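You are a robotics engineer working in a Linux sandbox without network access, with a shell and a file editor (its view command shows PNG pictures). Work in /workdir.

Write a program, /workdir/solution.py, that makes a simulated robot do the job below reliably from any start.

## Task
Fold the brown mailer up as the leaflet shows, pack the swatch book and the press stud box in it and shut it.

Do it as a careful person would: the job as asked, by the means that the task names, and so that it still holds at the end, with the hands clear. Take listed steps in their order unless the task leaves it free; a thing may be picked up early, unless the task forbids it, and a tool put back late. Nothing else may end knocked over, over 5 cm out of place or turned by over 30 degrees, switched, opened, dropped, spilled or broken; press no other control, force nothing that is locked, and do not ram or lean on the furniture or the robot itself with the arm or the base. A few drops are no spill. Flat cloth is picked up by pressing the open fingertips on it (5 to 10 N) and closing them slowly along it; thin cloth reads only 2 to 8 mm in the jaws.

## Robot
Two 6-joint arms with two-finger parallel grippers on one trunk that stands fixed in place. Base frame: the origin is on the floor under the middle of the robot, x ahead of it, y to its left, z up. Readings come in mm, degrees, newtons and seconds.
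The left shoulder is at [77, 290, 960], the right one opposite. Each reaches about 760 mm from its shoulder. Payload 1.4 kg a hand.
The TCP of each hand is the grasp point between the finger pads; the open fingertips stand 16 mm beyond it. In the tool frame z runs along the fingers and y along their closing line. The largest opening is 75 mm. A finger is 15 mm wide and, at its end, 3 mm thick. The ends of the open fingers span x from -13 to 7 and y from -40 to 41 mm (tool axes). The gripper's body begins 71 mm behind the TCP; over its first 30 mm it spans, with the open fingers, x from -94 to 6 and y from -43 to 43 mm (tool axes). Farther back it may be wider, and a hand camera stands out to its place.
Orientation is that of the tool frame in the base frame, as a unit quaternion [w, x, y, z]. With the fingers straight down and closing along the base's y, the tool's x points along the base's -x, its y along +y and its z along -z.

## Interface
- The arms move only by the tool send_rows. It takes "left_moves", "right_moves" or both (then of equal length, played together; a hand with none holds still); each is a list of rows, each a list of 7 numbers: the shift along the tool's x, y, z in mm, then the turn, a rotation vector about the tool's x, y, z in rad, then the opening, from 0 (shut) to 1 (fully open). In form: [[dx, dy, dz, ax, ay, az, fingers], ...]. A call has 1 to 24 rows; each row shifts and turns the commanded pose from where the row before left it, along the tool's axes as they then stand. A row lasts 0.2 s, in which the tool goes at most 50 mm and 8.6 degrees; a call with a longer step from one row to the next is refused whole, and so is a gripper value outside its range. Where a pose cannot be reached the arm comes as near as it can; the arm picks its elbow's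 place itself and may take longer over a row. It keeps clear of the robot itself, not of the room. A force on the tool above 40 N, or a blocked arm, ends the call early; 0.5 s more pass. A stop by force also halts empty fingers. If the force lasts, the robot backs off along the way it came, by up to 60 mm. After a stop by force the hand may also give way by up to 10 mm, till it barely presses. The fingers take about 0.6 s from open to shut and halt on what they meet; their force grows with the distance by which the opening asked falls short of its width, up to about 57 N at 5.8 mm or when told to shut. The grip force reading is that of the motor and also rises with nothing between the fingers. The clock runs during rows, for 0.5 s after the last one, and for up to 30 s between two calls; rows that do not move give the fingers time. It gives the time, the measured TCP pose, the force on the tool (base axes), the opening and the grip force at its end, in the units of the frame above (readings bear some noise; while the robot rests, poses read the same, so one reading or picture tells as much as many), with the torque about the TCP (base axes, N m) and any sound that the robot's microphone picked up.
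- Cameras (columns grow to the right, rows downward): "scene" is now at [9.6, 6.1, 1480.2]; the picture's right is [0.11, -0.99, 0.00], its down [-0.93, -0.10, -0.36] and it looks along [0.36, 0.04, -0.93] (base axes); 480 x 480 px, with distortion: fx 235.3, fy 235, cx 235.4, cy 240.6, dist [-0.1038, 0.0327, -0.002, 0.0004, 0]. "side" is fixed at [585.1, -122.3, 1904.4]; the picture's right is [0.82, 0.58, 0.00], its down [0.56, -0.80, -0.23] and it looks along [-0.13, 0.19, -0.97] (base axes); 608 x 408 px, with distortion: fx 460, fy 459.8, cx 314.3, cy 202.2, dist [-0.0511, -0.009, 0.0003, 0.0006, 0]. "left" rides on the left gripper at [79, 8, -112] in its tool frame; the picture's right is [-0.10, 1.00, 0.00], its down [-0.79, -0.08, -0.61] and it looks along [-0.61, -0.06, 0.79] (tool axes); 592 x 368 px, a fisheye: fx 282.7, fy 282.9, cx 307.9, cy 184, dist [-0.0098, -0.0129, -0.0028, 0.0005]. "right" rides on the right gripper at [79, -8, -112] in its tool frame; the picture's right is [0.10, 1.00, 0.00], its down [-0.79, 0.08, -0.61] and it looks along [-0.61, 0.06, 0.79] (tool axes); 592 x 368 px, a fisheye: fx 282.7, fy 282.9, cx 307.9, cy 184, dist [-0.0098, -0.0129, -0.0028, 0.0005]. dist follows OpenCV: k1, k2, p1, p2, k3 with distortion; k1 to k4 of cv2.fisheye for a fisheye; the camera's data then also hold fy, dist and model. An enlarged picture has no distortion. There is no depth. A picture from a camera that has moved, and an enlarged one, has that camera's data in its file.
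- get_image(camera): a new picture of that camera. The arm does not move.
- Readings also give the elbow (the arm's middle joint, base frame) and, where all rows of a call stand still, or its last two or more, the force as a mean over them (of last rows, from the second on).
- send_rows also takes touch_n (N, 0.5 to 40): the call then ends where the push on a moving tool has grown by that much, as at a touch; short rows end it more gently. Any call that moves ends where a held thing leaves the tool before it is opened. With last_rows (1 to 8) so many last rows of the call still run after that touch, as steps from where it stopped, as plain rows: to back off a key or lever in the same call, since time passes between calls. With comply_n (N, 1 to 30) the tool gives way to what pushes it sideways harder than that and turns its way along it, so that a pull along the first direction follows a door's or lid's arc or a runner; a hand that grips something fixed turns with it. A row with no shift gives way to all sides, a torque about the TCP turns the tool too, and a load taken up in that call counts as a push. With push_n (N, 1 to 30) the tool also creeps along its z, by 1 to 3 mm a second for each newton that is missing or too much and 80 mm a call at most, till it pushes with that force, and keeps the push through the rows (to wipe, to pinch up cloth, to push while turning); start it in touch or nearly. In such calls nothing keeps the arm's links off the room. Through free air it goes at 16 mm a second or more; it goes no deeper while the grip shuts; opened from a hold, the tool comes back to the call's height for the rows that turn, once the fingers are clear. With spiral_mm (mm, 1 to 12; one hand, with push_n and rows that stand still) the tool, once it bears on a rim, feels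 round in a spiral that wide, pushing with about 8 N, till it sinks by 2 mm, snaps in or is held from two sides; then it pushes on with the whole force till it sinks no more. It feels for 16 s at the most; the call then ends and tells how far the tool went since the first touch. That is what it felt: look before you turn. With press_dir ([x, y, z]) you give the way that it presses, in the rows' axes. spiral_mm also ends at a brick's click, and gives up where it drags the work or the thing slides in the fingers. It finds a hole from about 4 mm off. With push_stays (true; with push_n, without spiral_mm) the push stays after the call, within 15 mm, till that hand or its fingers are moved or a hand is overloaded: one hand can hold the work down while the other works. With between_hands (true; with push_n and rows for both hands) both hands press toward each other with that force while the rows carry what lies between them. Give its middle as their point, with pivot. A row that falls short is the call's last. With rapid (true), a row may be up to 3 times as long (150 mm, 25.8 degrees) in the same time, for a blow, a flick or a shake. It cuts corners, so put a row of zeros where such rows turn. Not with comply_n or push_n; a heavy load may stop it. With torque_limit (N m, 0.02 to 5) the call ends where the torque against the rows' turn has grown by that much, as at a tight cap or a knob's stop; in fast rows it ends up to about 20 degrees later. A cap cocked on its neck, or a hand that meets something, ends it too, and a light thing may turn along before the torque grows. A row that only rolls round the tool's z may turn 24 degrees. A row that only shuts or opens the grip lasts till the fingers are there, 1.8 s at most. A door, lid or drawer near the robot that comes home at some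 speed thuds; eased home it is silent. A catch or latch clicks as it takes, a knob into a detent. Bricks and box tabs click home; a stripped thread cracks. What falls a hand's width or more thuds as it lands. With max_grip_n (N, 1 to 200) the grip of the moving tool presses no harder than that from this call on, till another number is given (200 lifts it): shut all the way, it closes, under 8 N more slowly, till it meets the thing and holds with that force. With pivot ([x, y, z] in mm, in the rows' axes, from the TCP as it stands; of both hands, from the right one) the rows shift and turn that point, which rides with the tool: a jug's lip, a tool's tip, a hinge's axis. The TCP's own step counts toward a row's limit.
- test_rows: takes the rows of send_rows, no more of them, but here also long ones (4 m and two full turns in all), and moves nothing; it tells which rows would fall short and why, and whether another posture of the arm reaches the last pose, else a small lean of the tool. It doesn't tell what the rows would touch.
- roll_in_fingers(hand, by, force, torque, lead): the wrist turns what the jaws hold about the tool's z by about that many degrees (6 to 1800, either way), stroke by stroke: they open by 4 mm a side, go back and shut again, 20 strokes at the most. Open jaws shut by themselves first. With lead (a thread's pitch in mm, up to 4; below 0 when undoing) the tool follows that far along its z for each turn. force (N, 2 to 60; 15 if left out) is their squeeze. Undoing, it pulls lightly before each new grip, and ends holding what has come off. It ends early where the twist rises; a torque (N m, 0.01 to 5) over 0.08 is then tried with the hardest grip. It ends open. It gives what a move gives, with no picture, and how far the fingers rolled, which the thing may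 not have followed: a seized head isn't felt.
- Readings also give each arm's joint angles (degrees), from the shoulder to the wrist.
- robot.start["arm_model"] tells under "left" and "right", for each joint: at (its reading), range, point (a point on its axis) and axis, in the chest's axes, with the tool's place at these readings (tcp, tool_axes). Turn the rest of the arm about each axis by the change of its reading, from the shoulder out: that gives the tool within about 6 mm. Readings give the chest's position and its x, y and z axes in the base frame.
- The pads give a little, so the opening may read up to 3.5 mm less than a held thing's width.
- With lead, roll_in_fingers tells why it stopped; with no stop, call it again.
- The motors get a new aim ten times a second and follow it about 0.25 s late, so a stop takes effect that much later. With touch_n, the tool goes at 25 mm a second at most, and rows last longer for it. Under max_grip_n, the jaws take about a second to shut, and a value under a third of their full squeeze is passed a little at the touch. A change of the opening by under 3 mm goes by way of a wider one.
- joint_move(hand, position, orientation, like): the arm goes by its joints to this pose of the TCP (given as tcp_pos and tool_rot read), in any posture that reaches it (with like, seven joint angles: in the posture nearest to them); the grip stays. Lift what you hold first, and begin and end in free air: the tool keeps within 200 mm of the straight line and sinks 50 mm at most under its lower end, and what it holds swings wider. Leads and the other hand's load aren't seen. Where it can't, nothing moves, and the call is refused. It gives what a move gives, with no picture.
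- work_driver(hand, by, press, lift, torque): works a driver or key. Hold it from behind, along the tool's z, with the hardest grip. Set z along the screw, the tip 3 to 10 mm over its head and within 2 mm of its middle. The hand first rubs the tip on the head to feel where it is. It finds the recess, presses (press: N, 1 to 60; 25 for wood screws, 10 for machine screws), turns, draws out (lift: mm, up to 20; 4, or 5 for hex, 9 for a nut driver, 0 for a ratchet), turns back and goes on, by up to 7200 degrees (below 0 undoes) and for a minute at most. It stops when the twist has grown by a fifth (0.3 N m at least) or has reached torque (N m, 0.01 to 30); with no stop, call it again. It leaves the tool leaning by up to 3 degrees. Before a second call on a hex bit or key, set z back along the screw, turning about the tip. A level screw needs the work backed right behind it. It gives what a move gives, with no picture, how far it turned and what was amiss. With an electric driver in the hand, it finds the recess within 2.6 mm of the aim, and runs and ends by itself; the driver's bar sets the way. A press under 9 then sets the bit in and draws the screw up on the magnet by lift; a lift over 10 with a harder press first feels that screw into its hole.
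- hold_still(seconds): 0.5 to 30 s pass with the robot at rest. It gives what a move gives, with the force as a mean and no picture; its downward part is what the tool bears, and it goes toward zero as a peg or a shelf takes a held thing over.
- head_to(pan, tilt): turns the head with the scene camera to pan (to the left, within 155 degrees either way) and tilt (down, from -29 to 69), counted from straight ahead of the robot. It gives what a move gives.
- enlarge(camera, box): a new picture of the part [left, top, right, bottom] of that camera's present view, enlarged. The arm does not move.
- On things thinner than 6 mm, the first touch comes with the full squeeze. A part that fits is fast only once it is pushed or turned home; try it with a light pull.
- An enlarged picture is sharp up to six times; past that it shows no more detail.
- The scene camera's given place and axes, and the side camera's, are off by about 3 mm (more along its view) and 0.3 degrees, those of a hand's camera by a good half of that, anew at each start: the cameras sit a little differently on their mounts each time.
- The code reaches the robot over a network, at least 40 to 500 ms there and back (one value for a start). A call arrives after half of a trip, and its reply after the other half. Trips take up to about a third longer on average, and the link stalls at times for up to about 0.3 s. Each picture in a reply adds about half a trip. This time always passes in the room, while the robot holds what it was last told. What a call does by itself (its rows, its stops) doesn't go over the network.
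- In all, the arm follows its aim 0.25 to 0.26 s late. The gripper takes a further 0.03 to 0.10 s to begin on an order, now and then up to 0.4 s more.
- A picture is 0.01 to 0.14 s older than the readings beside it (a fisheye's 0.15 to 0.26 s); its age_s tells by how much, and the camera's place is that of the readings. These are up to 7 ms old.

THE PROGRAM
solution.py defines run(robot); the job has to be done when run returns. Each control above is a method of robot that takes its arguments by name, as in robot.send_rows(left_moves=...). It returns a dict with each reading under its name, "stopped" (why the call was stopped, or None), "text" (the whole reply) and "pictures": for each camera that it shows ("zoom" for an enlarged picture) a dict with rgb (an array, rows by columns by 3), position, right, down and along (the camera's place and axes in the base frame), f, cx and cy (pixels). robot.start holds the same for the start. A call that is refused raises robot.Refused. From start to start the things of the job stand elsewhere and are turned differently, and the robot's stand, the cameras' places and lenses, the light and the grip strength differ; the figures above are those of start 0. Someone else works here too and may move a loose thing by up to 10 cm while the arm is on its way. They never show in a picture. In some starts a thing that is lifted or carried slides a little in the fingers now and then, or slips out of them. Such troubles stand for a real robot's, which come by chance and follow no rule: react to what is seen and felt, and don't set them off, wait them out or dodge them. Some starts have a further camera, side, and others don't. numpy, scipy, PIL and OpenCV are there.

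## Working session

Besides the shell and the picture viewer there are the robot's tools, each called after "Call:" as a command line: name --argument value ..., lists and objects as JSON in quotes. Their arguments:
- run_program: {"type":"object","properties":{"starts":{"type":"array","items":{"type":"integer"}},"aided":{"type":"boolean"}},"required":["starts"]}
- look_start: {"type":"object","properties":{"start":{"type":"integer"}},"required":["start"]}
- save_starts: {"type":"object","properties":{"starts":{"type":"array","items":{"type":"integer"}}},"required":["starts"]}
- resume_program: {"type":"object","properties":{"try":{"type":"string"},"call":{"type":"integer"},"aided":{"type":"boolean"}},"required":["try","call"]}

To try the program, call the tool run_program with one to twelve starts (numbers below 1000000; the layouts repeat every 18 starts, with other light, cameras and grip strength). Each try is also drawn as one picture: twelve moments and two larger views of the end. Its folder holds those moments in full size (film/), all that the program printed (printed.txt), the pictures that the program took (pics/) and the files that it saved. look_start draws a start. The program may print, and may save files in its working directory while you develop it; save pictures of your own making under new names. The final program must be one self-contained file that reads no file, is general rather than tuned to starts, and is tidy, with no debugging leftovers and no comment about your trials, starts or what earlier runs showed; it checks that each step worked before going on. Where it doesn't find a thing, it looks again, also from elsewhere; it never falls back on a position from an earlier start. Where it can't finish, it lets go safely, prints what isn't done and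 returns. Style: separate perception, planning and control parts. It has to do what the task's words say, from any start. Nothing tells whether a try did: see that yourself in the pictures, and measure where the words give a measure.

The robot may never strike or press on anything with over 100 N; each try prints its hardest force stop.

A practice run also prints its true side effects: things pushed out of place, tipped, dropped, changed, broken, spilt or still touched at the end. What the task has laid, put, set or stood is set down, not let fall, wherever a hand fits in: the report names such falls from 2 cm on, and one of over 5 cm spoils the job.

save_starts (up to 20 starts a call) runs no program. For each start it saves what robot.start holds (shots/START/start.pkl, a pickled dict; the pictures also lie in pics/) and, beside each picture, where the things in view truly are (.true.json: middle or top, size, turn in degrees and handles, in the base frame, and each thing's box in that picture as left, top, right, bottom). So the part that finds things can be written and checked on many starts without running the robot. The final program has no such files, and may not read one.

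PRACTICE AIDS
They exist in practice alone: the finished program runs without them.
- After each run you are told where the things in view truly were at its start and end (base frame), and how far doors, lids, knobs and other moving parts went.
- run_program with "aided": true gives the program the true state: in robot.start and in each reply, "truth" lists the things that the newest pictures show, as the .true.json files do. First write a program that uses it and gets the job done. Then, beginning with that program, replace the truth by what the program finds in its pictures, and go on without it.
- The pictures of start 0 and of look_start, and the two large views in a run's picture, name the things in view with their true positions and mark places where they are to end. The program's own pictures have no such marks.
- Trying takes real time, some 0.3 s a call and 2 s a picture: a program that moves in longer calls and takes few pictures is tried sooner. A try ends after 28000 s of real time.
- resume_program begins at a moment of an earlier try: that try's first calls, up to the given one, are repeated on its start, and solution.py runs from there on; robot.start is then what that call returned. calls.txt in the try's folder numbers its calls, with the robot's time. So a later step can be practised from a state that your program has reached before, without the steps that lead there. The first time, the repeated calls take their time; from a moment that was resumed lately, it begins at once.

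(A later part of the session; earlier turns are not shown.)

```bash
cd /workdir && cat prog/i_job.py
```

```text
UPRIGHT_WALLS = {"front": (55, 95), "back": (55, 95)}
BACK_UNDER_LOAD = 91.0    # the back wall settles here as soon as the lid is pushed forward


class Job:
    """The steps of the job.  Each looks first, does only what is still to do, and checks the outcome."""

    def __init__(self, robot):
        self.rig = Rig(robot)
        self.watcher = Watcher(self.rig)
        self.left, self.right = self.rig.arms
        self.goal = None
        self.taken_from = {}

    @property
    def mailer(self):
        return self.watcher.mailer

    @property
    def room(self):
        return self.watcher.room

    def steps(self):
        return [("measure the mailer and the arms", self.measure),
                ("slide the mailer to where both hands reach it", self.lay_out),
                ("fold the front wall up", self.fold_front),
                ("fold the back wall up", self.fold_back),
                ("fold the ears in", self.fold_ears),
                ("lock the left side wall", self.lock_left_wall),
                ("lock the right side wall", self.lock_right_wall),
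                ("pack the swatch book", lambda: self.pack(BOOK, CARD)),
                ("pack the press stud box", lambda: self.pack(STUD_BOX, CARD + BOOK.size[2])),
                ("fold the lid's wings and tuck flap", self.fold_lid_flaps),
                ("shut the lid", self.shut_lid)]

    def do(self, arm, *pieces):
        for strokes in pieces:
            self.rig.perform(arm, self.mailer.pose, strokes)

    def park(self, *arms):
        self.rig.swing({arm: aim((205, 440 * arm.side, 965), tool_axes(0), opening=0) for arm in arms or self.rig.arms})

    def free_hands(self):
        """Takes both hands out of the work, the higher one first."""
        for arm in sorted(self.rig.arms, key=lambda arm: -arm.tip[2]):
            if arm.loaded and arm in self.taken_from:
                self.put_back(arm)
            self.rig.let_go(arm)
            if self.mailer:
                aside = shortfall(arm.side * self.mailer.pose.inv()(arm.tip)[1], 200)
                self.rig.move({arm: [Aim(arm.aim.pose.shifted(arm.side * aside * EY))]}, speed=20)
            self.park(arm)

    def require(self, least):
        for name, angle in least.items():
            if self.mailer[name] < angle:
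                raise Failure(f"the {name} panel stands at {self.mailer[name]:.0f} degrees")

    # ---- getting ready ------------------------------------------------------

    def measure(self):
        self.park()
        for arm in self.rig.arms:
            self.rig.rebase(arm)
            arm.aim_here()
        self.watcher.survey()
        self.goal = working_pose(self.room)
        blank = self.mailer.pose
        for arm in self.rig.arms:
            self.calibrate(arm)
        if np.linalg.norm(self.watcher.look().pose.minus(blank)) > 4:
            raise Failure("the mailer moved while the arms were measured against it")

    def calibrate(self, arm):
        shots = []
        between = self.goal.shifted(0.3 * (self.mailer.pose.p - self.goal.p))
        for pose in calibration_poses(arm.errors, self.room, between):
            self.rig.swing({arm: Aim(pose, opening=0)}, rest=2)
            shots.append((arm.read_joints(), arm.way[0], self.rig.picture(arm.hand)))
        errors, agreeing = fit_arm_errors(arm.hand, shots, self.mailer.pose)
        if agreeing < 5:
            raise Failure(f"the {arm.hand} hand's pictures of the mailer do not agree")
        arm.errors, arm.aim.pose = errors, errors.tool(arm.goal_joints)
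        self.park(arm)

    def lay_out(self):
        self.watcher.look()
        for item in (BOOK, STUD_BOX):
            self.clear_away(item)
        for _ in range(8):
            error = self.mailer.pose.minus(self.goal)
            if np.all(np.abs(error[[0, 1, 5]]) < (7, 12, 2.5)):
                return self.park()
            path = slide_path(self.room, self.mailer.pose, self.goal)
            self.drag([pose for pose in path if abs(wrap(pose.heading - path[0].heading)) < 56])
        raise Failure("the mailer does not follow the fingers")

    def drag(self, path):
        """Presses two fingertips on the flat blank and draws it along a path."""
        points, arms = drag_points(path[0], path[-1]), self.rig.arms
        middle = path[len(path) // 2].heading

        def on_blank(arm, pose, above=0.0):
            R = rz(pose.heading - middle) @ tool_axes(0, 10, -90 * arm.side)
            return tool_at(pose(points[arm.hand]) + above * EZ, R)

        def drawing(arm):
            poses = [on_blank(arm, pose) for pose in path]
            forces = 4 * unit(np.diff([pose(TIP) for pose in poses], axis=0)) - 8 * EZ
            return [Aim(pose, force) for pose, force in zip(poses, [forces[0], *forces])]

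        self.rig.swing({arm: Aim(on_blank(arm, path[0], 45), opening=0) for arm in arms})
        self.rig.move({arm: [Aim(on_blank(arm, path[0], 5))] for arm in arms})
        self.rig.move({arm: [Aim(on_blank(arm, path[0]), push * EZ) for push in (0, -8)] for arm in arms}, speed=4)
        self.rig.move({arm: drawing(arm) for arm in arms}, speed=6, turn=3, rest=2)
        self.rig.move({arm: [Aim(arm.aim.pose, -6 * EZ), Aim(arm.aim.pose), Aim(on_blank(arm, path[-1], 50))]
                       for arm in arms})
        self.watcher.mailer = self.mailer.changed(pose=path[-1])
        self.watcher.look()

    # ---- handling the items -------------------------------------------------

    def find(self, item):
        """The item's pose on the table, and the arm nearer to it."""
        pose = self.watcher.locate(item)
        if not pose:
            self.rig.swing({arm: aim((260, 300 * arm.side, 1080), tool_axes(0, 30, 0)) for arm in self.rig.arms})
            pose = self.watcher.locate(item)
            self.park()
        if not pose:
            raise Failure(f"the {item.name} was not found")
        return pose, min(self.rig.arms, key=lambda arm: np.linalg.norm(pose.p - arm_base(arm.hand)))

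    def pick(self, arm, item, pose, grip):
        """Looks at the item once more from just above it, grips it and lifts it."""
        self.rig.swing({arm: Aim(backed_off(pose @ grip, 105), opening=FULL_OPENING)}, rest=2)
        seen = self.watcher.locate_by_hand(arm, item, pose.p)
        if not seen or np.linalg.norm(seen.p - pose.p) > 30 or abs(wrap(seen.heading - pose.heading, 180)) > 10:
            raise Failure(f"the {item.name} is not where it was")
        goal = on_table(*seen.p[:2], pose.heading + wrap(seen.heading - pose.heading, 180)) @ grip
        self.rig.move({arm: [Aim(backed_off(goal, 30))]}, speed=18)
        self.rig.move({arm: [Aim(goal)]}, speed=7, rest=1)
        if arm.tip[2] > goal(TIP)[2] + 8:
            raise Failure(f"the fingers did not get round the {item.name}")
        self.taken_from[arm] = goal
        self.rig.perform(arm, goal, [jaws(0, 30), feel(item.size[1] - 8), lift(45), feel(item.size[1] - 8)])

    def set_down(self, arm, place):
        self.rig.move({arm: [Aim(place.shifted(8 * EZ)), Aim(place, -1.5 * EZ)]}, speed=7, rest=1)
        self.rig.grip(arm, FULL_OPENING)
        self.rig.move({arm: [Aim(place), Aim(backed_off(place, 100))]})

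    def put_back(self, arm):
        """Returns a held item to where it was taken."""
        place = self.taken_from.pop(arm)
        arm.aim_here()
        arm.aim.opening = 0
        self.rig.move({arm: [Aim(pose.shifted(EZ * shortfall(pose(TIP)[2], TABLE_Z + 100)))
                             for pose in (arm.aim.pose, Pose(place.p, arm.aim.pose.R))]})
        self.rig.swing({arm: Aim(place.shifted(45 * EZ))})
        self.set_down(arm, place)

    def carry(self, arm, item, pose, grip, goal):
        self.pick(arm, item, pose, grip)
        place = goal @ grip
        self.rig.swing({arm: Aim(place.shifted(45 * EZ))})
        self.rig.perform(arm, place, [feel(item.size[1] - 8)])
        self.set_down(arm, place)
        self.park(arm)

    def clear_away(self, item):
        """Moves an item that is in the way or cannot be taken upright; the other arm takes over if room is short."""
        needed = needed_areas(self.room, self.mailer.pose, self.goal)
        pose, arm = self.find(item)
        if FreeTable(self.room, needed).gap(pose(item.foot)) > 8 and best_grip(arm.errors, self.room, pose)[1] > 0:
            return
        other = BOOK if item is STUD_BOX else STUD_BOX
        taken = [place(other.foot[:4]) for place in [self.watcher.locate(other)] if place]
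        for taker in (self.left if arm is self.right else self.right, None):
            grip = best_grip(arm.errors, self.room, pose, ANY_LEAN)[0]
            places = FreeTable(self.room, needed + taken).places(item, arm.hand, pose.p)
            goal = parking_pose(self.room, places, arm.errors, grip, arm.errors)
            if goal:
                return self.carry(arm, item, pose, grip, goal)
            if taker:
                beside_blank = FreeTable(self.room, [self.mailer.pose(flat(OUTLINE))] + taken)
                goal = parking_pose(self.room, beside_blank.places(item, arm.hand, arm_base(taker.hand)),
                                    arm.errors, grip, taker.errors, ANY_LEAN)
            if not goal:
                raise Failure(f"there is no free place for the {item.name}")
            self.carry(arm, item, pose, grip, goal)
            pose, arm = goal, taker

    def pack(self, item, level):
        self.park()
        self.watcher.look()
        if self.watcher.holds(item):
            return
        pose, arm = self.find(item)
        if best_grip(arm.errors, self.room, pose)[1] < -8:
            self.clear_away(item)
            pose, arm = self.find(item)
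        self.pick(arm, item, pose, best_grip(arm.errors, self.room, pose, others=self.mailer.solids())[0])
        self.rig.lift(arm, 50)
        self.do(arm, lay_in(item, level))
        self.park(arm)
        if not self.watcher.holds(item):
            raise Failure(f"the {item.name} is not in the mailer")

    # ---- the walls ----------------------------------------------------------

    def loosen(self, wall):
        """Gets a flat wall to stand off the table, so that a finger fits under it."""
        if self.mailer[wall] >= 7:
            return
        for _ in range(3):
            self.do(self.right, lift_ear(wall))
            slipped = self.right.miss > 10
            self.rig.lift(self.right, 30, outward=20)
            if not slipped:
                break
        self.do(self.right, raise_by_ear(wall))
        self.watcher.expect({wall: 13, f"right {wall} ear": 4})

    def fold_front(self):
        self.watcher.look({"front": (0, 95)})
        self.do(self.left, hold_for("front"))
        self.loosen("front")
        self.do(self.left, brace_for_front())
        self.do(self.right, bend_front())
        self.do(self.left, [lift(70)])
        self.watcher.expect({"front": 80})
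        self.watcher.look({"front": (0, 95)})
        self.require({"front": 68})

    def fold_back(self):
        self.do(self.left, hold_for("back"))
        self.watcher.look({"back": (0, 95)})
        self.loosen("back")
        self.do(self.left, hold_side_wall())
        self.watcher.look({"back": (0, 70)})
        self.require({"back": 6})
        self.do(self.right, bend_back())
        self.watcher.expect({"back": 77})
        self.watcher.look({"back": (0, 95)})
        self.require({"back": 68})
        self.do(self.left, [lift(70)])

    def fold_ears(self):
        for worker, holder in ((self.right, self.left), (self.left, self.right)):
            self.do(holder, hold_inside())
            self.sweep_ears(worker, 68, 144)
            if worker is self.left:
                self.raise_side(worker)
            self.do(holder, leave_inside())

    def sweep_ears(self, arm, wanted, overbend):
        """Bends the ears on an arm's side inward till they stay at about the wanted angle."""
        ears = {wall: f"{arm.hand} {wall} ear" for wall in ("back", "front")}
        ranges = UPRIGHT_WALLS | dict.fromkeys(ears.values(), (-10, 100))
        self.watcher.look(ranges)
        for _ in range(2):
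            loose = [wall for wall, ear in ears.items() if self.mailer[ear] < wanted]
            if loose:
                self.do(arm, *[sweep_ear(wall, self.mailer[wall], overbend) for wall in loose])
                self.watcher.look(ranges, [{ears[wall]: 80 for wall in loose}])
        self.require(dict.fromkeys(ears.values(), wanted - 4))

    def raise_side(self, arm):
        outer = f"{arm.hand} outer"
        for _ in range(3):
            if self.mailer[outer] < 15:
                self.do(arm, raise_side_wall())
                self.watcher.expect({outer: 28})
                self.watcher.look({outer: (0, 50)})
        self.require({outer: 15})

    def square_walls(self):
        """Presses on the right ears till front and back wall stand upright, and keeps pressing."""
        for _ in range(2):
            start = vec(*map(self.watcher.look(UPRIGHT_WALLS).angles.get, END))
            frame, asked = self.mailer.pose, vec(90, 90)
            self.do(self.right, press_ears(start))
            for _ in range(4):
                self.watcher.expect(dict.fromkeys(END, 88))
                walls = vec(*map(self.watcher.look(dict.fromkeys(END, (65, 98))).angles.get, END))
                if walls.min() > 85.5:
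                    return
                if walls.min() < 76:
                    break
                asked = asked + 0.8 * np.clip(90 - walls, -3, 8)
                pressing = on_ears(asked, ear_reach(start), 82, 11, tilt=0.8 * (asked[0] - asked[1]))
                self.rig.perform(self.right, frame, [line(pressing, speed=1.5, turn=3, rest=3)])
            self.do(self.right, [lift(60)])
        raise Failure("the front and back walls do not stay upright")

    def side_state(self, arm):
        """Whether a side wall is still "unrolled", has been rolled and has "sprung" back, or "stands" rolled."""
        outer, top, inner = (f"{arm.hand} {part}" for part in ("outer", "top", "inner"))
        self.watcher.look({outer: (-5, 95)}, [{top: angle, inner: angle + 3} for angle in (0, 55, 86)])
        return "unrolled" if self.mailer[top] < 25 else "sprung" if self.mailer[outer] < 78 else "stands"

    def roll_and_lock(self, arm, state):
        """Rolls a side wall over the ears and presses it home till both tabs have clicked."""
        self.rig.clicks = 0
        if state == "unrolled":
            self.raise_side(arm)
            self.do(arm, stand_wall_up(), roll_inner_wall(10))
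        elif state == "sprung":
            self.do(arm, catch_wall(), roll_inner_wall(30))
        else:
            self.do(arm, astride_wall())
        for force in (9, 12, 12, 15, 15):
            if self.rig.clicks < 2:
                self.do(arm, pinch_wall() if arm.width > 11 else [], seat_wall(force))
        self.do(arm, leave_wall())
        self.watcher.expect({f"{arm.hand} {wall} ear": 90 for wall in END})
        if self.side_state(arm) != "stands" or self.rig.clicks < 2 and state != "stands":
            raise Failure(f"the tabs of the {arm.hand} wall are not in their slots")

    def lock_left_wall(self):
        state = self.side_state(self.left)
        if state != "stands":
            self.square_walls()
        self.roll_and_lock(self.left, state)
        self.do(self.right, [lift(60), swing(aim((0, 230, 120), tool_axes(80, 10, -90)))])

    def lock_right_wall(self):
        state = self.side_state(self.right)
        self.do(self.left, clamp_wall())
        if state == "unrolled" and self.mailer["right outer"] < 15:
            self.sweep_ears(self.right, 80, 156)
        self.roll_and_lock(self.right, state)
        self.do(self.left, leave_wall())

    # ---- the lid ------------------------------------------------------------

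    def look_at_lid(self, ranges=None):
        """The mailer's angles as they will be once the lid is pushed on."""
        for measured in (False, True):
            slope = self.mailer["back"] + self.mailer["lid"]
            self.watcher.expect({"back": BACK_UNDER_LOAD, "lid": slope - BACK_UNDER_LOAD})
            if not measured:
                self.watcher.look({"lid": (-20, 25)} | (ranges or {}))
        return self.mailer.angles

    def fold_lid_flaps(self):
        self.watcher.look()
        for worker, holder in ((self.left, self.right), (self.right, self.left)):
            wing = f"{worker.hand} wing"
            self.do(holder, hold_rim())
            for _ in range(3):
                if self.look_at_lid({wing: (-10, 105)})[wing] > 82:
                    break
                angles = self.mailer.angles
                self.do(worker, twist_wing(angles, angles[wing]) if angles[wing] < 25 else [], fold_wing(angles))
                self.watcher.expect({wing: 90})
            else:
                raise Failure(f"the {wing} springs back too far")
            if worker is self.right:
                self.do(worker, fold_tuck(self.mailer.angles))
                self.watcher.expect({"tuck": 52})
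            self.do(holder, leave_rim())
        self.look_at_lid({"tuck": (-10, 80)})
        self.require({"tuck": 28})

    def shut_lid(self):
        self.look_at_lid({"lid": (-20, 95), "tuck": (10, 100)})
        if self.mailer["lid"] > 20:
            raise Failure("the lid hangs half open")
        self.do(self.right, back_up())
        angles = self.look_at_lid({"tuck": (20, 80)})
        self.do(self.left, take_lid(angles))
        offset = np.zeros(3)
        for slope, tuck in TUCK_ENTRY:
            offset = self.steer(self.left, astride_tuck(angles, slope, tuck), offset)
        self.do(self.left, press_lid(angles, offset))
        self.do(self.right, leave_back())
        self.park()
        self.watcher.expect({"lid": 89, "tuck": 88})
        self.look_at_lid({"lid": (20, 95)})
        self.require({"lid": 83})

    def steer(self, arm, goal, offset):
        """Brings the fingertips onto an aim against the card's spring; returns the offset that this took."""
        for _ in range(3):
            self.do(arm, [line(Aim(goal.pose.shifted(offset), goal.force), speed=5, rest=1)])
            error = (self.mailer.pose.inv()(arm.tip) - goal.pose(TIP)) * (1, 0, 1)
            offset = np.clip(offset - 0.8 * error, -35, 35)
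            if np.linalg.norm(error) < 3:
                break
        return offset

    def attempt(self, step, tries=4):
        """Runs a step, and after a failure frees the hands and runs it again; returns the last failure."""
        for _ in range(tries):
            try:
                return step()
            except Failure as failure:
                trouble = failure
            try:
                self.free_hands()
            except Failure as failure:
                trouble = failure
        return trouble


def run(robot):
    job = Job(robot)
    steps = job.steps()
    for done, (_, step) in enumerate(steps):
        trouble = job.attempt(step)
        if trouble:
            print(f"Stopped because {trouble}. Not done: {'; '.join(name for name, _ in steps[done:])}.")
            return
    print("The mailer is folded, packed and shut.")
```

```bash
cd /workdir && cat prog/g_folds.py
```

```text
# ---- strokes ----------------------------------------------------------------
# Each function below yields the strokes of one hand for one piece of the job.
# They are written for the left hand, in the mailer's frame; the right hand
# plays their mirror image.  Card springs back, so every fold is overbent.

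END = {"front": -1, "back": 1}
BESIDE = aim((0, 230, 120), tool_axes(0, 10, 0))


def swing(goal):
    return SimpleNamespace(kind="swing", aims=[goal])


def line(*aims, **pace):
    return SimpleNamespace(kind="line", aims=aims, pace=pace)


def wait(seconds):
    return SimpleNamespace(kind="wait", aims=[], seconds=seconds)


def feel(width):
    """Goes on only if the jaws hold something at least this wide."""
    return SimpleNamespace(kind="feel", aims=[], width=width)


def jaws(opening, force=200):
    return SimpleNamespace(kind="jaws", aims=[], opening=opening, force=force)


def lift(height, outward=0):
    """Eases the hand's force and raises it from wherever it is."""
    return SimpleNamespace(kind="lift", aims=[], height=height, outward=outward)


def hold_down(x, y, force, R, opening=0):
    yield swing(aim((x, y, 75), R, opening=opening))
    yield line(aim((x, y, 14), R))
    yield line(aim((x, y, 7), R), aim((x, y, 7), R, (0, 0, -force)), speed=4)


def hold_for(wall):
    """Holds the floor down from a side that leaves the other hand room at this wall's ear."""
    if wall == "front":
        yield from hold_down(25, 25, 15, tool_axes(-25, 50, -115))
    else:
        yield from hold_down(10, 15, 17, rx(-25) @ tool_axes(0, 15, 0))


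def brace_for_front():
    yield line(aim((25, 25, 7), tool_axes(-25, 50, -115), (-2.5, 0, -13)))


def hold_side_wall():
    """Holds the blank by its flat side wall, out of the lid's way."""
    yield lift(100)
    yield from hold_down(0, 176, 18, tool_axes(90, 33, -90), 72)


def hold_inside():
    R = rx(-18) @ tool_axes(0, 25, 0)
    yield swing(aim((-10, 150, 115), rx(-25) @ tool_axes(30, 20, 0), opening=0))
    yield swing(aim((0, 15, 105), R))
    yield from hold_down(0, 8, 17, R)


def leave_inside():
    yield lift(105)
    yield swing(aim((-10, 170, 115), rx(-25) @ tool_axes(30, 20, 0)))


def lift_ear(wall):
    """Pushes on the cut edge of a flat ear and takes it up by friction, till it stays a little raised."""
    edge, lean, top = (vec(-84, 155.2, 0), 0, 36) if wall == "front" else (vec(77, 155.2, 0), 8, 32)
    R, flank = ry(-lean) @ tool_axes(0, -6, -90), (0, -3, 16 + 7.5 * sin(lean))
    yield swing(aim(edge + (0, 11, 70), R, opening=0, at=flank))
    yield line(aim(edge + (0, 8, 8), R, at=flank))
    yield line(aim(edge + 6 * EY, R, -EZ, at=flank),
               *[aim(edge, R, (0, -push, -press), at=flank) for push, press in ((1.5, 1.5), (3.5, 1.5), (3.5, 0.3))],
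               speed=4, rest=2)
    yield line(*[aim(crease("left front ear", angle)(edge), rx(0.6 * angle) @ R,
                     rx(angle) @ vec(0, -3, ramp(angle, {0: 0, 8: 1, 16: 1, 24: 0.7})), at=flank)
                 for angle in range(4, top + 1, 4)], speed=6, rest=1)


def raise_by_ear(wall):
    """Pinches the raised ear, lifts the wall by it till the wall stays off the table, and flattens the ear."""
    end, R, low_finger, flank = END[wall], tool_axes(0, 52, -90), (0, 18, 16), (0, 3, 16)
    top = 32 if wall == "front" else 43
    grip = tool_at(crease("left front ear", 38)((104 * end, 124, CARD / 2)), R)

    def raised(angle, force=0.0):
        turn = crease(wall, angle)
        return Aim(turn @ grip, turn.R @ EZ * force)

    yield swing(aim((92 * end, 185, 50), R, opening=30, at=low_finger))
    yield line(aim((92 * end, 170, 10), R, at=low_finger))
    yield line(aim((92 * end, 165, 1), R, at=low_finger), aim((92 * end, 144, 1), R, at=low_finger), speed=6)
    yield line(Aim(grip), speed=6)
    yield line(Aim(grip, opening=0), rest=4)
    yield feel(1)
    yield line(*[raised(angle, 2.5 + 0.7 * end) for angle in range(4, top + 1, 4)], turn=6, rest=3)
    eased = raised(0.45 * top)
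    yield line(raised(0.7 * top), eased)
    yield line(Aim(eased.pose, opening=20), rest=2)
    yield line(Aim(backed_off(eased.pose, 55)))
    yield line(aim((82 * end, 146, 45), R, opening=0, at=flank))
    yield line(aim((82 * end, 146, 3), R, (0, 0, -1.5), at=flank), speed=8, rest=8)
    yield line(aim((88 * end, 175, 55), R))


def bend_front():
    """Gets a fingertip under the raised front wall and pushes it over."""
    def behind(angle, height, lean, force=NO_FORCE):
        turn = crease("front", angle)
        return aim(turn((-59 - height, 45, -2)), tool_axes(-90, lean, 0), turn.R @ force)

    def pushing(angle):
        force = vec(ramp(angle, {10: 2.5, 50: 0, 115: 0, 140: 2}), 0,
                    ramp(angle, {10: 0, 40: 2.5, 80: 3.5, 95: 4.5, 130: 5, 140: 8}))
        return behind(angle, ramp(angle, {10: 56, 50: 52, 120: 52, 140: 48}),
                      ramp(angle, {10: 22, 50: 30, 90: 30, 140: 10}), force)

    yield line(aim((-115, 170, 80), tool_axes(-35, 20, -70), opening=0), aim((-135, 70, 60), tool_axes(-90, 8, 0)),
               speed=25, turn=7)
    yield line(aim((-132, 45, 2), tool_axes(-90, 15, 0)), aim((-117, 45, 2), tool_axes(-90, 22, 0), (2, 0, 0)))
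    yield line(*map(pushing, [*range(10, 81, 10), *range(90, 141, 5)]), speed=10)
    yield wait(15)
    yield line(*[behind(angle, 50, 20) for angle in range(130, 65, -15)],
               aim((-85, 70, 110), tool_axes(-70, 20, 0)), speed=15)
    yield swing(aim((60, 190, 90), tool_axes(0, 20, -90)))


def bend_back():
    """Slides the fingers under the far end of the raised lid and swings lid and back wall over."""
    def under(angle, y, force=0.0):
        skew, turn = ramp(angle, {30: 35, 100: 8}), crease("back", angle)
        return aim(turn((ramp(angle, {20: 264, 60: 249}), y, -6)),
                   tool_axes(skew, ramp(angle, {10: 62, 35: 78}), skew - 90), turn.R @ EZ * force, 0)

    yield swing(under(28, 170))
    yield line(under(5, 120), speed=20)
    yield line(under(3, 110), under(3, 75), under(12, 60))
    yield line(*[under(angle, ramp(angle, {30: 58, 70: 42}), ramp(angle, {15: 0, 40: 1.1}))
                 for angle in range(25, 146, 10)], speed=22)
    yield wait(20)
    yield line(*[under(angle, 50) for angle in range(140, 69, -10)], under(68, 170), speed=30)


def sweep_ear(wall, wall_angle, overbend):
    """Pushes the ear of an upright wall round to the inside."""
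    end, ear = END[wall], f"left {wall} ear"
    R = ry(-18 * (wall == "back")) @ tool_axes(85, 35, -95)

    def behind(angle, force=0.0):
        panel = folded(ear, {wall: wall_angle + ramp(angle, {-10: 0, 10: 6, 90: 0, 140: -3}), ear: angle})
        return aim(panel((83 * end, 141, -ramp(angle, {0: 3, 90: 6}))), R, panel.R @ EZ * force)

    yield swing(aim((92 * end, 185, 70), R, opening=0))
    yield line(aim((92 * end, 175, 22), R), aim((92 * end, 141, 22), R), speed=15)
    yield line(*[behind(angle, ramp(angle, {0: 0, 10: 1, 144: 1, 156: 2})) for angle in range(0, overbend + 1, 12)],
               speed=9, rest=8)
    yield line(*map(behind, (125, 105, 85, 65)), aim((45 * end, 175, 35), R), speed=15)


def raise_side_wall():
    """Lifts the flat side wall's edge with one finger, steps the other under it, and bends the wall up."""
    first, second, both, edge = (6, -31.5, 16), (6, 31.5, 16), (6, 0, 16), 234.5

    def axes(yaw, roll, lean):
        return rz(-yaw) @ ry(-roll) @ tool_axes(90, lean, -90)

    def under(angle, force=0.0, inward=0.0):
        turn = crease("left outer", angle)
        point = (0, ramp(angle, {10: 225.3, 40: 221.3, 65: 211.3}), ramp(angle, {10: -6, 50: 0}))
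        return aim(turn(point), axes(0, 0, 40), turn.R @ vec(0, -inward, force), at=both)

    R = axes(12, -2, -4)
    yield swing(aim((31.5, edge + 12, 60), R, opening=60, at=first))
    yield line(aim((31.5, edge + 9, 8), R, at=first))
    yield line(aim((31.5, edge + 8, 0), R, (0, 0, -1), at=first), aim((31.5, edge, 0), R, (0, -1.5, -1.5), at=first),
               aim((31.5, edge, 0), R, (0, -3, -1.5), at=first), speed=4, rest=2)
    yield line(aim((31.5, edge, 13), axes(12, 11, -4), (0, -3, 0.3), at=first),
               aim((31.5, edge, 13), axes(0, 11, -4), (0, -3, 0.3), at=first),
               aim((-31.5, edge, 1), axes(-6, 11, -4), (0, -3, 0.3), at=second),
               aim((-31.5, edge - 6, 10), axes(-6, 0, 30), (0, -3, 0.5), at=second),
               aim((0, edge - 8, 10), axes(0, 0, 30), (0, -1, 0.5), at=both), speed=3, turn=4)
    yield line(*[under(angle, 0.8, ramp(angle, {20: 1.2, 45: 0})) for angle in range(10, 71, 10)], speed=10, rest=3)
    yield line(*map(under, (55, 40, 25)), aim((0, 245, 50), axes(0, 0, 30), at=both), speed=15)


def on_ears(walls, along, ear_angle, force=0.0, above=0.0, tilt=0.0):
    """The open fingers lying on the top edges of both ears; pressing there pulls front and back wall upright."""
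    front, back = (folded(f"left {wall} ear", {wall: angle, f"left {wall} ear": ear_angle})(
        (END[wall] * ramp(along, {29: 116.5, 55.2: 102}), 100 + along, CARD / 2)) for wall, angle in zip(END, walls))
    R = ry(tilt - atan2(back[2] - front[2], back[0] - front[0])) @ tool_axes(90, 46, -90)
    return aim((front + back) / 2 + above * EZ, R, (0, -0.1 * force, -force), back[0] - front[0] - 11, (-26, 0, -4))


def ear_reach(walls):
    """How far along the ears they are close enough together for the open fingers."""
    return next((along for along in range(38, 52) if on_ears(walls, along, 74).opening < FULL_OPENING), 52)


def press_ears(walls):
    along = ear_reach(walls)
    yield swing(on_ears(walls, along, 74, above=45))
    yield line(on_ears(walls, along, 74, above=5))
    yield line(on_ears(walls, along, 74, 4), speed=3, rest=1)
    yield line(*[on_ears(walls + (90 - walls) * u, along, 74 + 8 * u, 4 + 7 * u) for u in np.linspace(0, 1, 8)[1:]], rest=3)


ASTRIDE, PALM_DOWN = tool_axes(0, 33, 0), tool_axes(0, 52, 0)


def on_inner_wall(outer, top, inner, reach, gap, roll=15.0, force=NO_FORCE):
    """The inner finger on the inner wall, `reach` from its crease; the outer finger backs the upright outer wall."""
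    point = folded("left inner", {"left outer": outer, "left top": top, "left inner": inner})((25, 171 + reach, -gap))
    opening = 56 if top < 89 else min(56, (105.5 - point[1]) / cos(roll))
    R = rx(-roll) @ tool_axes(0, ramp(outer, {30: 38, 70: 52}), 0)
    return aim(point, R, force, opening, (2, -opening / 2, 14))


def stand_wall_up():
    """Stands a raised side wall up and lays its inner part level over the ears."""
    yield swing(on_inner_wall(30, 0, 0, 105, 1.5))
    yield line(on_inner_wall(10, 0, 0, 80, 1.5))
    yield line(on_inner_wall(13, 0, 0, 62, 5))
    yield line(*[on_inner_wall(a, 3, 0, ramp(a, {30: 50, 70: 42}), ramp(a, {30: 15, 70: 4}), ramp(a, {50: 30, 90: 18}),
                               rx(a) @ EZ * ramp(a, {35: 0, 70: 0.8})) for a in range(30, 91, 10)],
               *[on_inner_wall(90, a, 0, ramp(a, {0: 44, 90: 38}), 3, force=rx(90 + a) @ EZ * 2.2)
                 for a in range(15, 91, 15)], speed=10, rest=4)


def catch_wall():
    """Stands a side wall up again that has been rolled over once and has sprung back."""
    def behind(angle, gap, force=0.0):
        turn = crease("left outer", angle)
        return aim(turn((25, 153, -gap)), rx(-ramp(angle, {45: 50, 90: 15})) @ PALM_DOWN, turn.R @ EZ * force, 52, (2, 26, 14))

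    yield swing(Aim(behind(45, 14).pose.shifted((0, 30, 50)), opening=52))
    yield line(behind(45, 14))
    yield line(*[behind(angle, 0, 1.2) for angle in range(45, 91, 9)], speed=5, rest=3)


def roll_inner_wall(start):
    """Rolls the inner wall down over the ears between the two fingers."""
    yield line(*[on_inner_wall(90, 90, a, ramp(a, {40: 34, 70: 38}), 0, ramp(a, {30: 15, 80: 0}), -3 * EZ)
                 for a in range(start, 71, 10)], speed=5, rest=2)


def astride_wall():
    yield swing(aim((10, 100, 100), PALM_DOWN, opening=40))
    yield line(aim((25, 98, 30), PALM_DOWN))


def pinch_wall():
    """Squeezes the inner wall against the outer one, rising so that its tabs slide over the floor."""
    yield line(aim((25, 95, 27), PALM_DOWN, opening=21))
    yield line(aim((25, 97, 28), PALM_DOWN, EZ, 14), aim((25, 100, 30), PALM_DOWN, opening=5), speed=2, rest=4)


def seat_wall(force):
    """With the jaws only just round the rolled wall, the palm presses its tabs into the slots."""
    yield line(aim((25, 100, 29), PALM_DOWN, opening=16), rest=1)
    yield line(aim((25, 100, 22), PALM_DOWN), speed=3)
    yield line(aim((25, 100, 22), PALM_DOWN, opening=8.8), rest=2)
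    yield line(aim((25, 100, 18), PALM_DOWN, -force * EZ), rest=3)
    yield line(aim((25, 100, 23), PALM_DOWN))


def clamp_wall():
    yield swing(aim((-20, 100, 110), ASTRIDE, opening=36))
    yield line(aim((-3, 100, 30), ASTRIDE))
    yield line(aim((-3, 100, 18), ASTRIDE, opening=14), aim((-3, 100, 15), ASTRIDE, (0, 0, -9), 7), speed=5, rest=2)


def leave_wall():
    yield lift(3)
    yield jaws(38)
    yield lift(85)
    yield swing(BESIDE)


def lay_in(item, level):
    """Carries a held item in and sets it down at this height, the wrist leaning away from the upright lid."""
    R, spot, held = ry(-14) @ tool_axes(-90), vec(2 + level / 6, 0, level + 6), item.size[1] - 8
    outside, over = aim((-20, 235, 100), R), aim((-8, 0, 100), R)
    yield swing(outside)
    yield feel(held)
    yield line(over, speed=25)
    yield feel(held)
    yield line(aim(spot + 14 * EZ, R))
    yield line(aim(spot, R), aim(spot, R, (0, 0, -2)), speed=4, rest=1)
    yield jaws(item.size[1] + 12)
    yield line(aim(spot, R), aim(spot + 25 * EZ, R), speed=6)
    yield line(over, outside, speed=25)


def hold_rim():
    """Holds the mailer down with both fingers lying across a side wall."""
    R, spot, at = tool_axes(90, 42, -90), vec(-22, 99, 64), (-22, 0, 0)
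    yield swing(aim(spot + (0, 20, 45), R, opening=34, at=at))
    yield line(aim(spot + 6 * EZ, R, at=at))
    yield line(aim(spot, R, (0, 0, -13), at=at), speed=4)


def leave_rim():
    yield lift(15)
    yield line(aim((-30, 170, 110), tool_axes(90, 42, -90)), speed=25)


def twist_wing(angles, start):
    """Breaks a wing's crease by pinching and turning the wing, which does not push the mailer about."""
    grip = tool_at((176, 124, CARD / 2), ry(90) @ tool_axes(-90, 55, -90))

    def holding(angle, back=0.0, opening=None):
        return Aim(folded("left wing", angles | {"left wing": angle}) @ backed_off(grip, back), opening=opening)

    yield swing(aim((10, 205, 150), tool_axes(-70, 40, -70), opening=32))
    yield swing(holding(start, 50))
    yield line(holding(start))
    yield jaws(0, 20)
    yield feel(1)
    yield line(*map(holding, np.linspace(start, 70, 10)[1:]), turn=8.2, rest=2)
    yield line(*map(holding, np.linspace(70, 35, 6)[1:]), turn=8.2)
    yield jaws(20)
    yield line(holding(35, 45), speed=20)


def fold_wing(angles):
    """Pushes a wing that stands off the lid round till it nearly lies on the lid."""
    def behind(angle, force=0.0, reach=44.0):
        lid = angles["lid"] + ramp(angle, {20: 0, 50: 4, 90: 0, 140: -4, 156: -6})
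        panel, azimuth = folded("left wing", angles | {"lid": lid, "left wing": angle}), ramp(angle, {10: -80, 80: -45})
        return aim(panel((173, 91.6 + reach, -ramp(angle, {0: 3, 90: 5}))), tool_axes(azimuth, 57, azimuth),
                   panel.R @ EZ * force, 0)

    yield line(behind(5, reach=75), behind(5), speed=15, turn=8)
    yield line(*[behind(angle, ramp(angle, {20: 0, 60: 2.2, 125: 2.2, 156: 3.5})) for angle in range(24, 157, 12)],
               speed=9, turn=8, rest=3)
    yield wait(10)
    yield line(*map(behind, (140, 125, 105, 85, 65)), aim((0, 190, 140), tool_axes(-50, 40, -60)), speed=15, turn=8)


def fold_tuck(angles):
    """Pinches the tuck flap from the side and bends it square only: its spring is what keeps the lid shut."""
    grip = tool_at((266, 53, CARD / 2), ry(90) @ tool_axes(90, 45, -90))

    def holding(angle, back=0.0, force=0.0, opening=None):
        state = angles | {"lid": angles["lid"] - 0.05 * angle, "tuck": angle}
        return Aim(folded("tuck", state) @ backed_off(grip, back), folded("lid", state).R @ EZ * -force, opening)

    yield swing(aim((20, 180, 230), tool_axes(90, 45, -90), opening=30))
    yield swing(holding(angles["tuck"], 60))
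    yield line(holding(angles["tuck"]))
    yield jaws(0, 20)
    yield feel(1)
    yield line(*[holding(angle, force=1.2) for angle in np.linspace(angles["tuck"], 103, 15)[1:]], turn=8.2, rest=3)
    yield line(*map(holding, np.linspace(103, 53, 8)), turn=8.2)
    yield jaws(22)
    yield line(holding(53, 60), speed=20)
    yield swing(aim((0, 200, 230), tool_axes(70, 20, -90), opening=0))


def back_up():
    """Presses a fingertip on the table against the back wall, so that the mailer cannot slide away."""
    R, at, foot = tool_axes(-8, 55, -98), (7.5, 3, 16), vec(60, 15, 0)
    yield swing(aim((70, 190, 90), tool_axes(0, 48, -85), opening=0))
    yield line(aim((88, 135, 55), tool_axes(0, 55, -90), at=at), aim(foot + (14, 10, 20), R, at=at), speed=22, turn=7)
    yield line(aim(foot + (8, 0, 5), R, at=at), aim(foot + 4 * EZ, R, at=at), aim(foot, R, (0, 0, -12), at=at), speed=6)


def leave_back():
    yield lift(30)
    yield line(aim((100, 190, 70), tool_axes(0, 48, -85)), speed=25)


STRADDLE = 44.0
TUCK_ENTRY = ((120, 105), (128, 108), (136, 111), (143, 112), (149, 113), (153, 113), (157, 111), (161, 107))


def lid_axes(lean):
    return ry(-lean) @ tool_axes(-90, 42, -90)


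def astride_tuck(angles, slope, tuck, gap=0.0):
    """One finger on the tuck flap and one behind the lid; `slope` is the lid's angle from flat, 180 when shut."""
    state = angles | {"lid": slope - angles["back"], "tuck": tuck}
    flap, lid = folded("tuck", state), folded("lid", state)
    lever, opening = 41, ramp(slope, {100: STRADDLE + 12, 112: STRADDLE})
    lean = ramp(slope + tuck, {150: 10, 185: 2}) + np.clip(slope - 112, 0, 32)
    on_flap = ramp(tuck, {angles["tuck"]: 12, 98: 175}) / lever
    hinge = ramp(slope, {91: 0, 100: 220, 108: 280})
    on_lid = max(0, hinge - on_flap * (lever + 114 * cos(tuck))) / (114 - STRADDLE * max(0, -sin(slope + tuck - lean)))
    force = NO_FORCE if gap else flap.R @ EZ * on_flap + lid.R @ EZ * on_lid
    return aim(flap((234.3 + lever, -20, -gap)), lid_axes(lean), force, opening, (7, -opening / 2, 16))


def take_lid(angles):
    """Bends the tuck flap past square while the lid's unbroken crease holds the lid up, then tips the lid."""
    slope, tuck = angles["back"] + angles["lid"], angles["tuck"]
    near = astride_tuck(angles, slope, tuck, 14)
    yield swing(Aim(near.pose.shifted((0, 170, 20)), opening=near.opening))
    yield line(Aim(near.pose.shifted((0, 15, 12))), speed=25)
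    yield line(astride_tuck(angles, slope, tuck, 6))
    yield line(*[astride_tuck(angles, max(a, slope), max(b, tuck)) for a, b in (
        (0, 0), (91, 58), (94, 68), (97, 78), (98, 88), (100, 97), (106, 101), (112, 103))], speed=8, rest=1)


def press_lid(angles, offset):
    """With the flap's end inside the front wall, the finger on the flap rolls away and the other shuts the lid."""
    def on_lid(slope, rolled, force):
        point = folded("lid", angles | {"lid": slope - angles["back"]})((194, -20, 0)) + offset * (1 - rolled)
        opening = STRADDLE + 12 * rolled ** 3
        return aim(point, lid_axes(32 - 40 * rolled), force, opening, (7, opening / 2 + 1, 16))

    yield line(*[on_lid(163 + 9 * u, u, (ramp(u, {0: 2, 0.5: 0}), 0, -4.5)) for u in np.linspace(0, 1, 9)[1:]], turn=6)
    yield line(on_lid(183, 1, -7 * EZ), speed=5)
    yield wait(10)
    yield lift(70)
```

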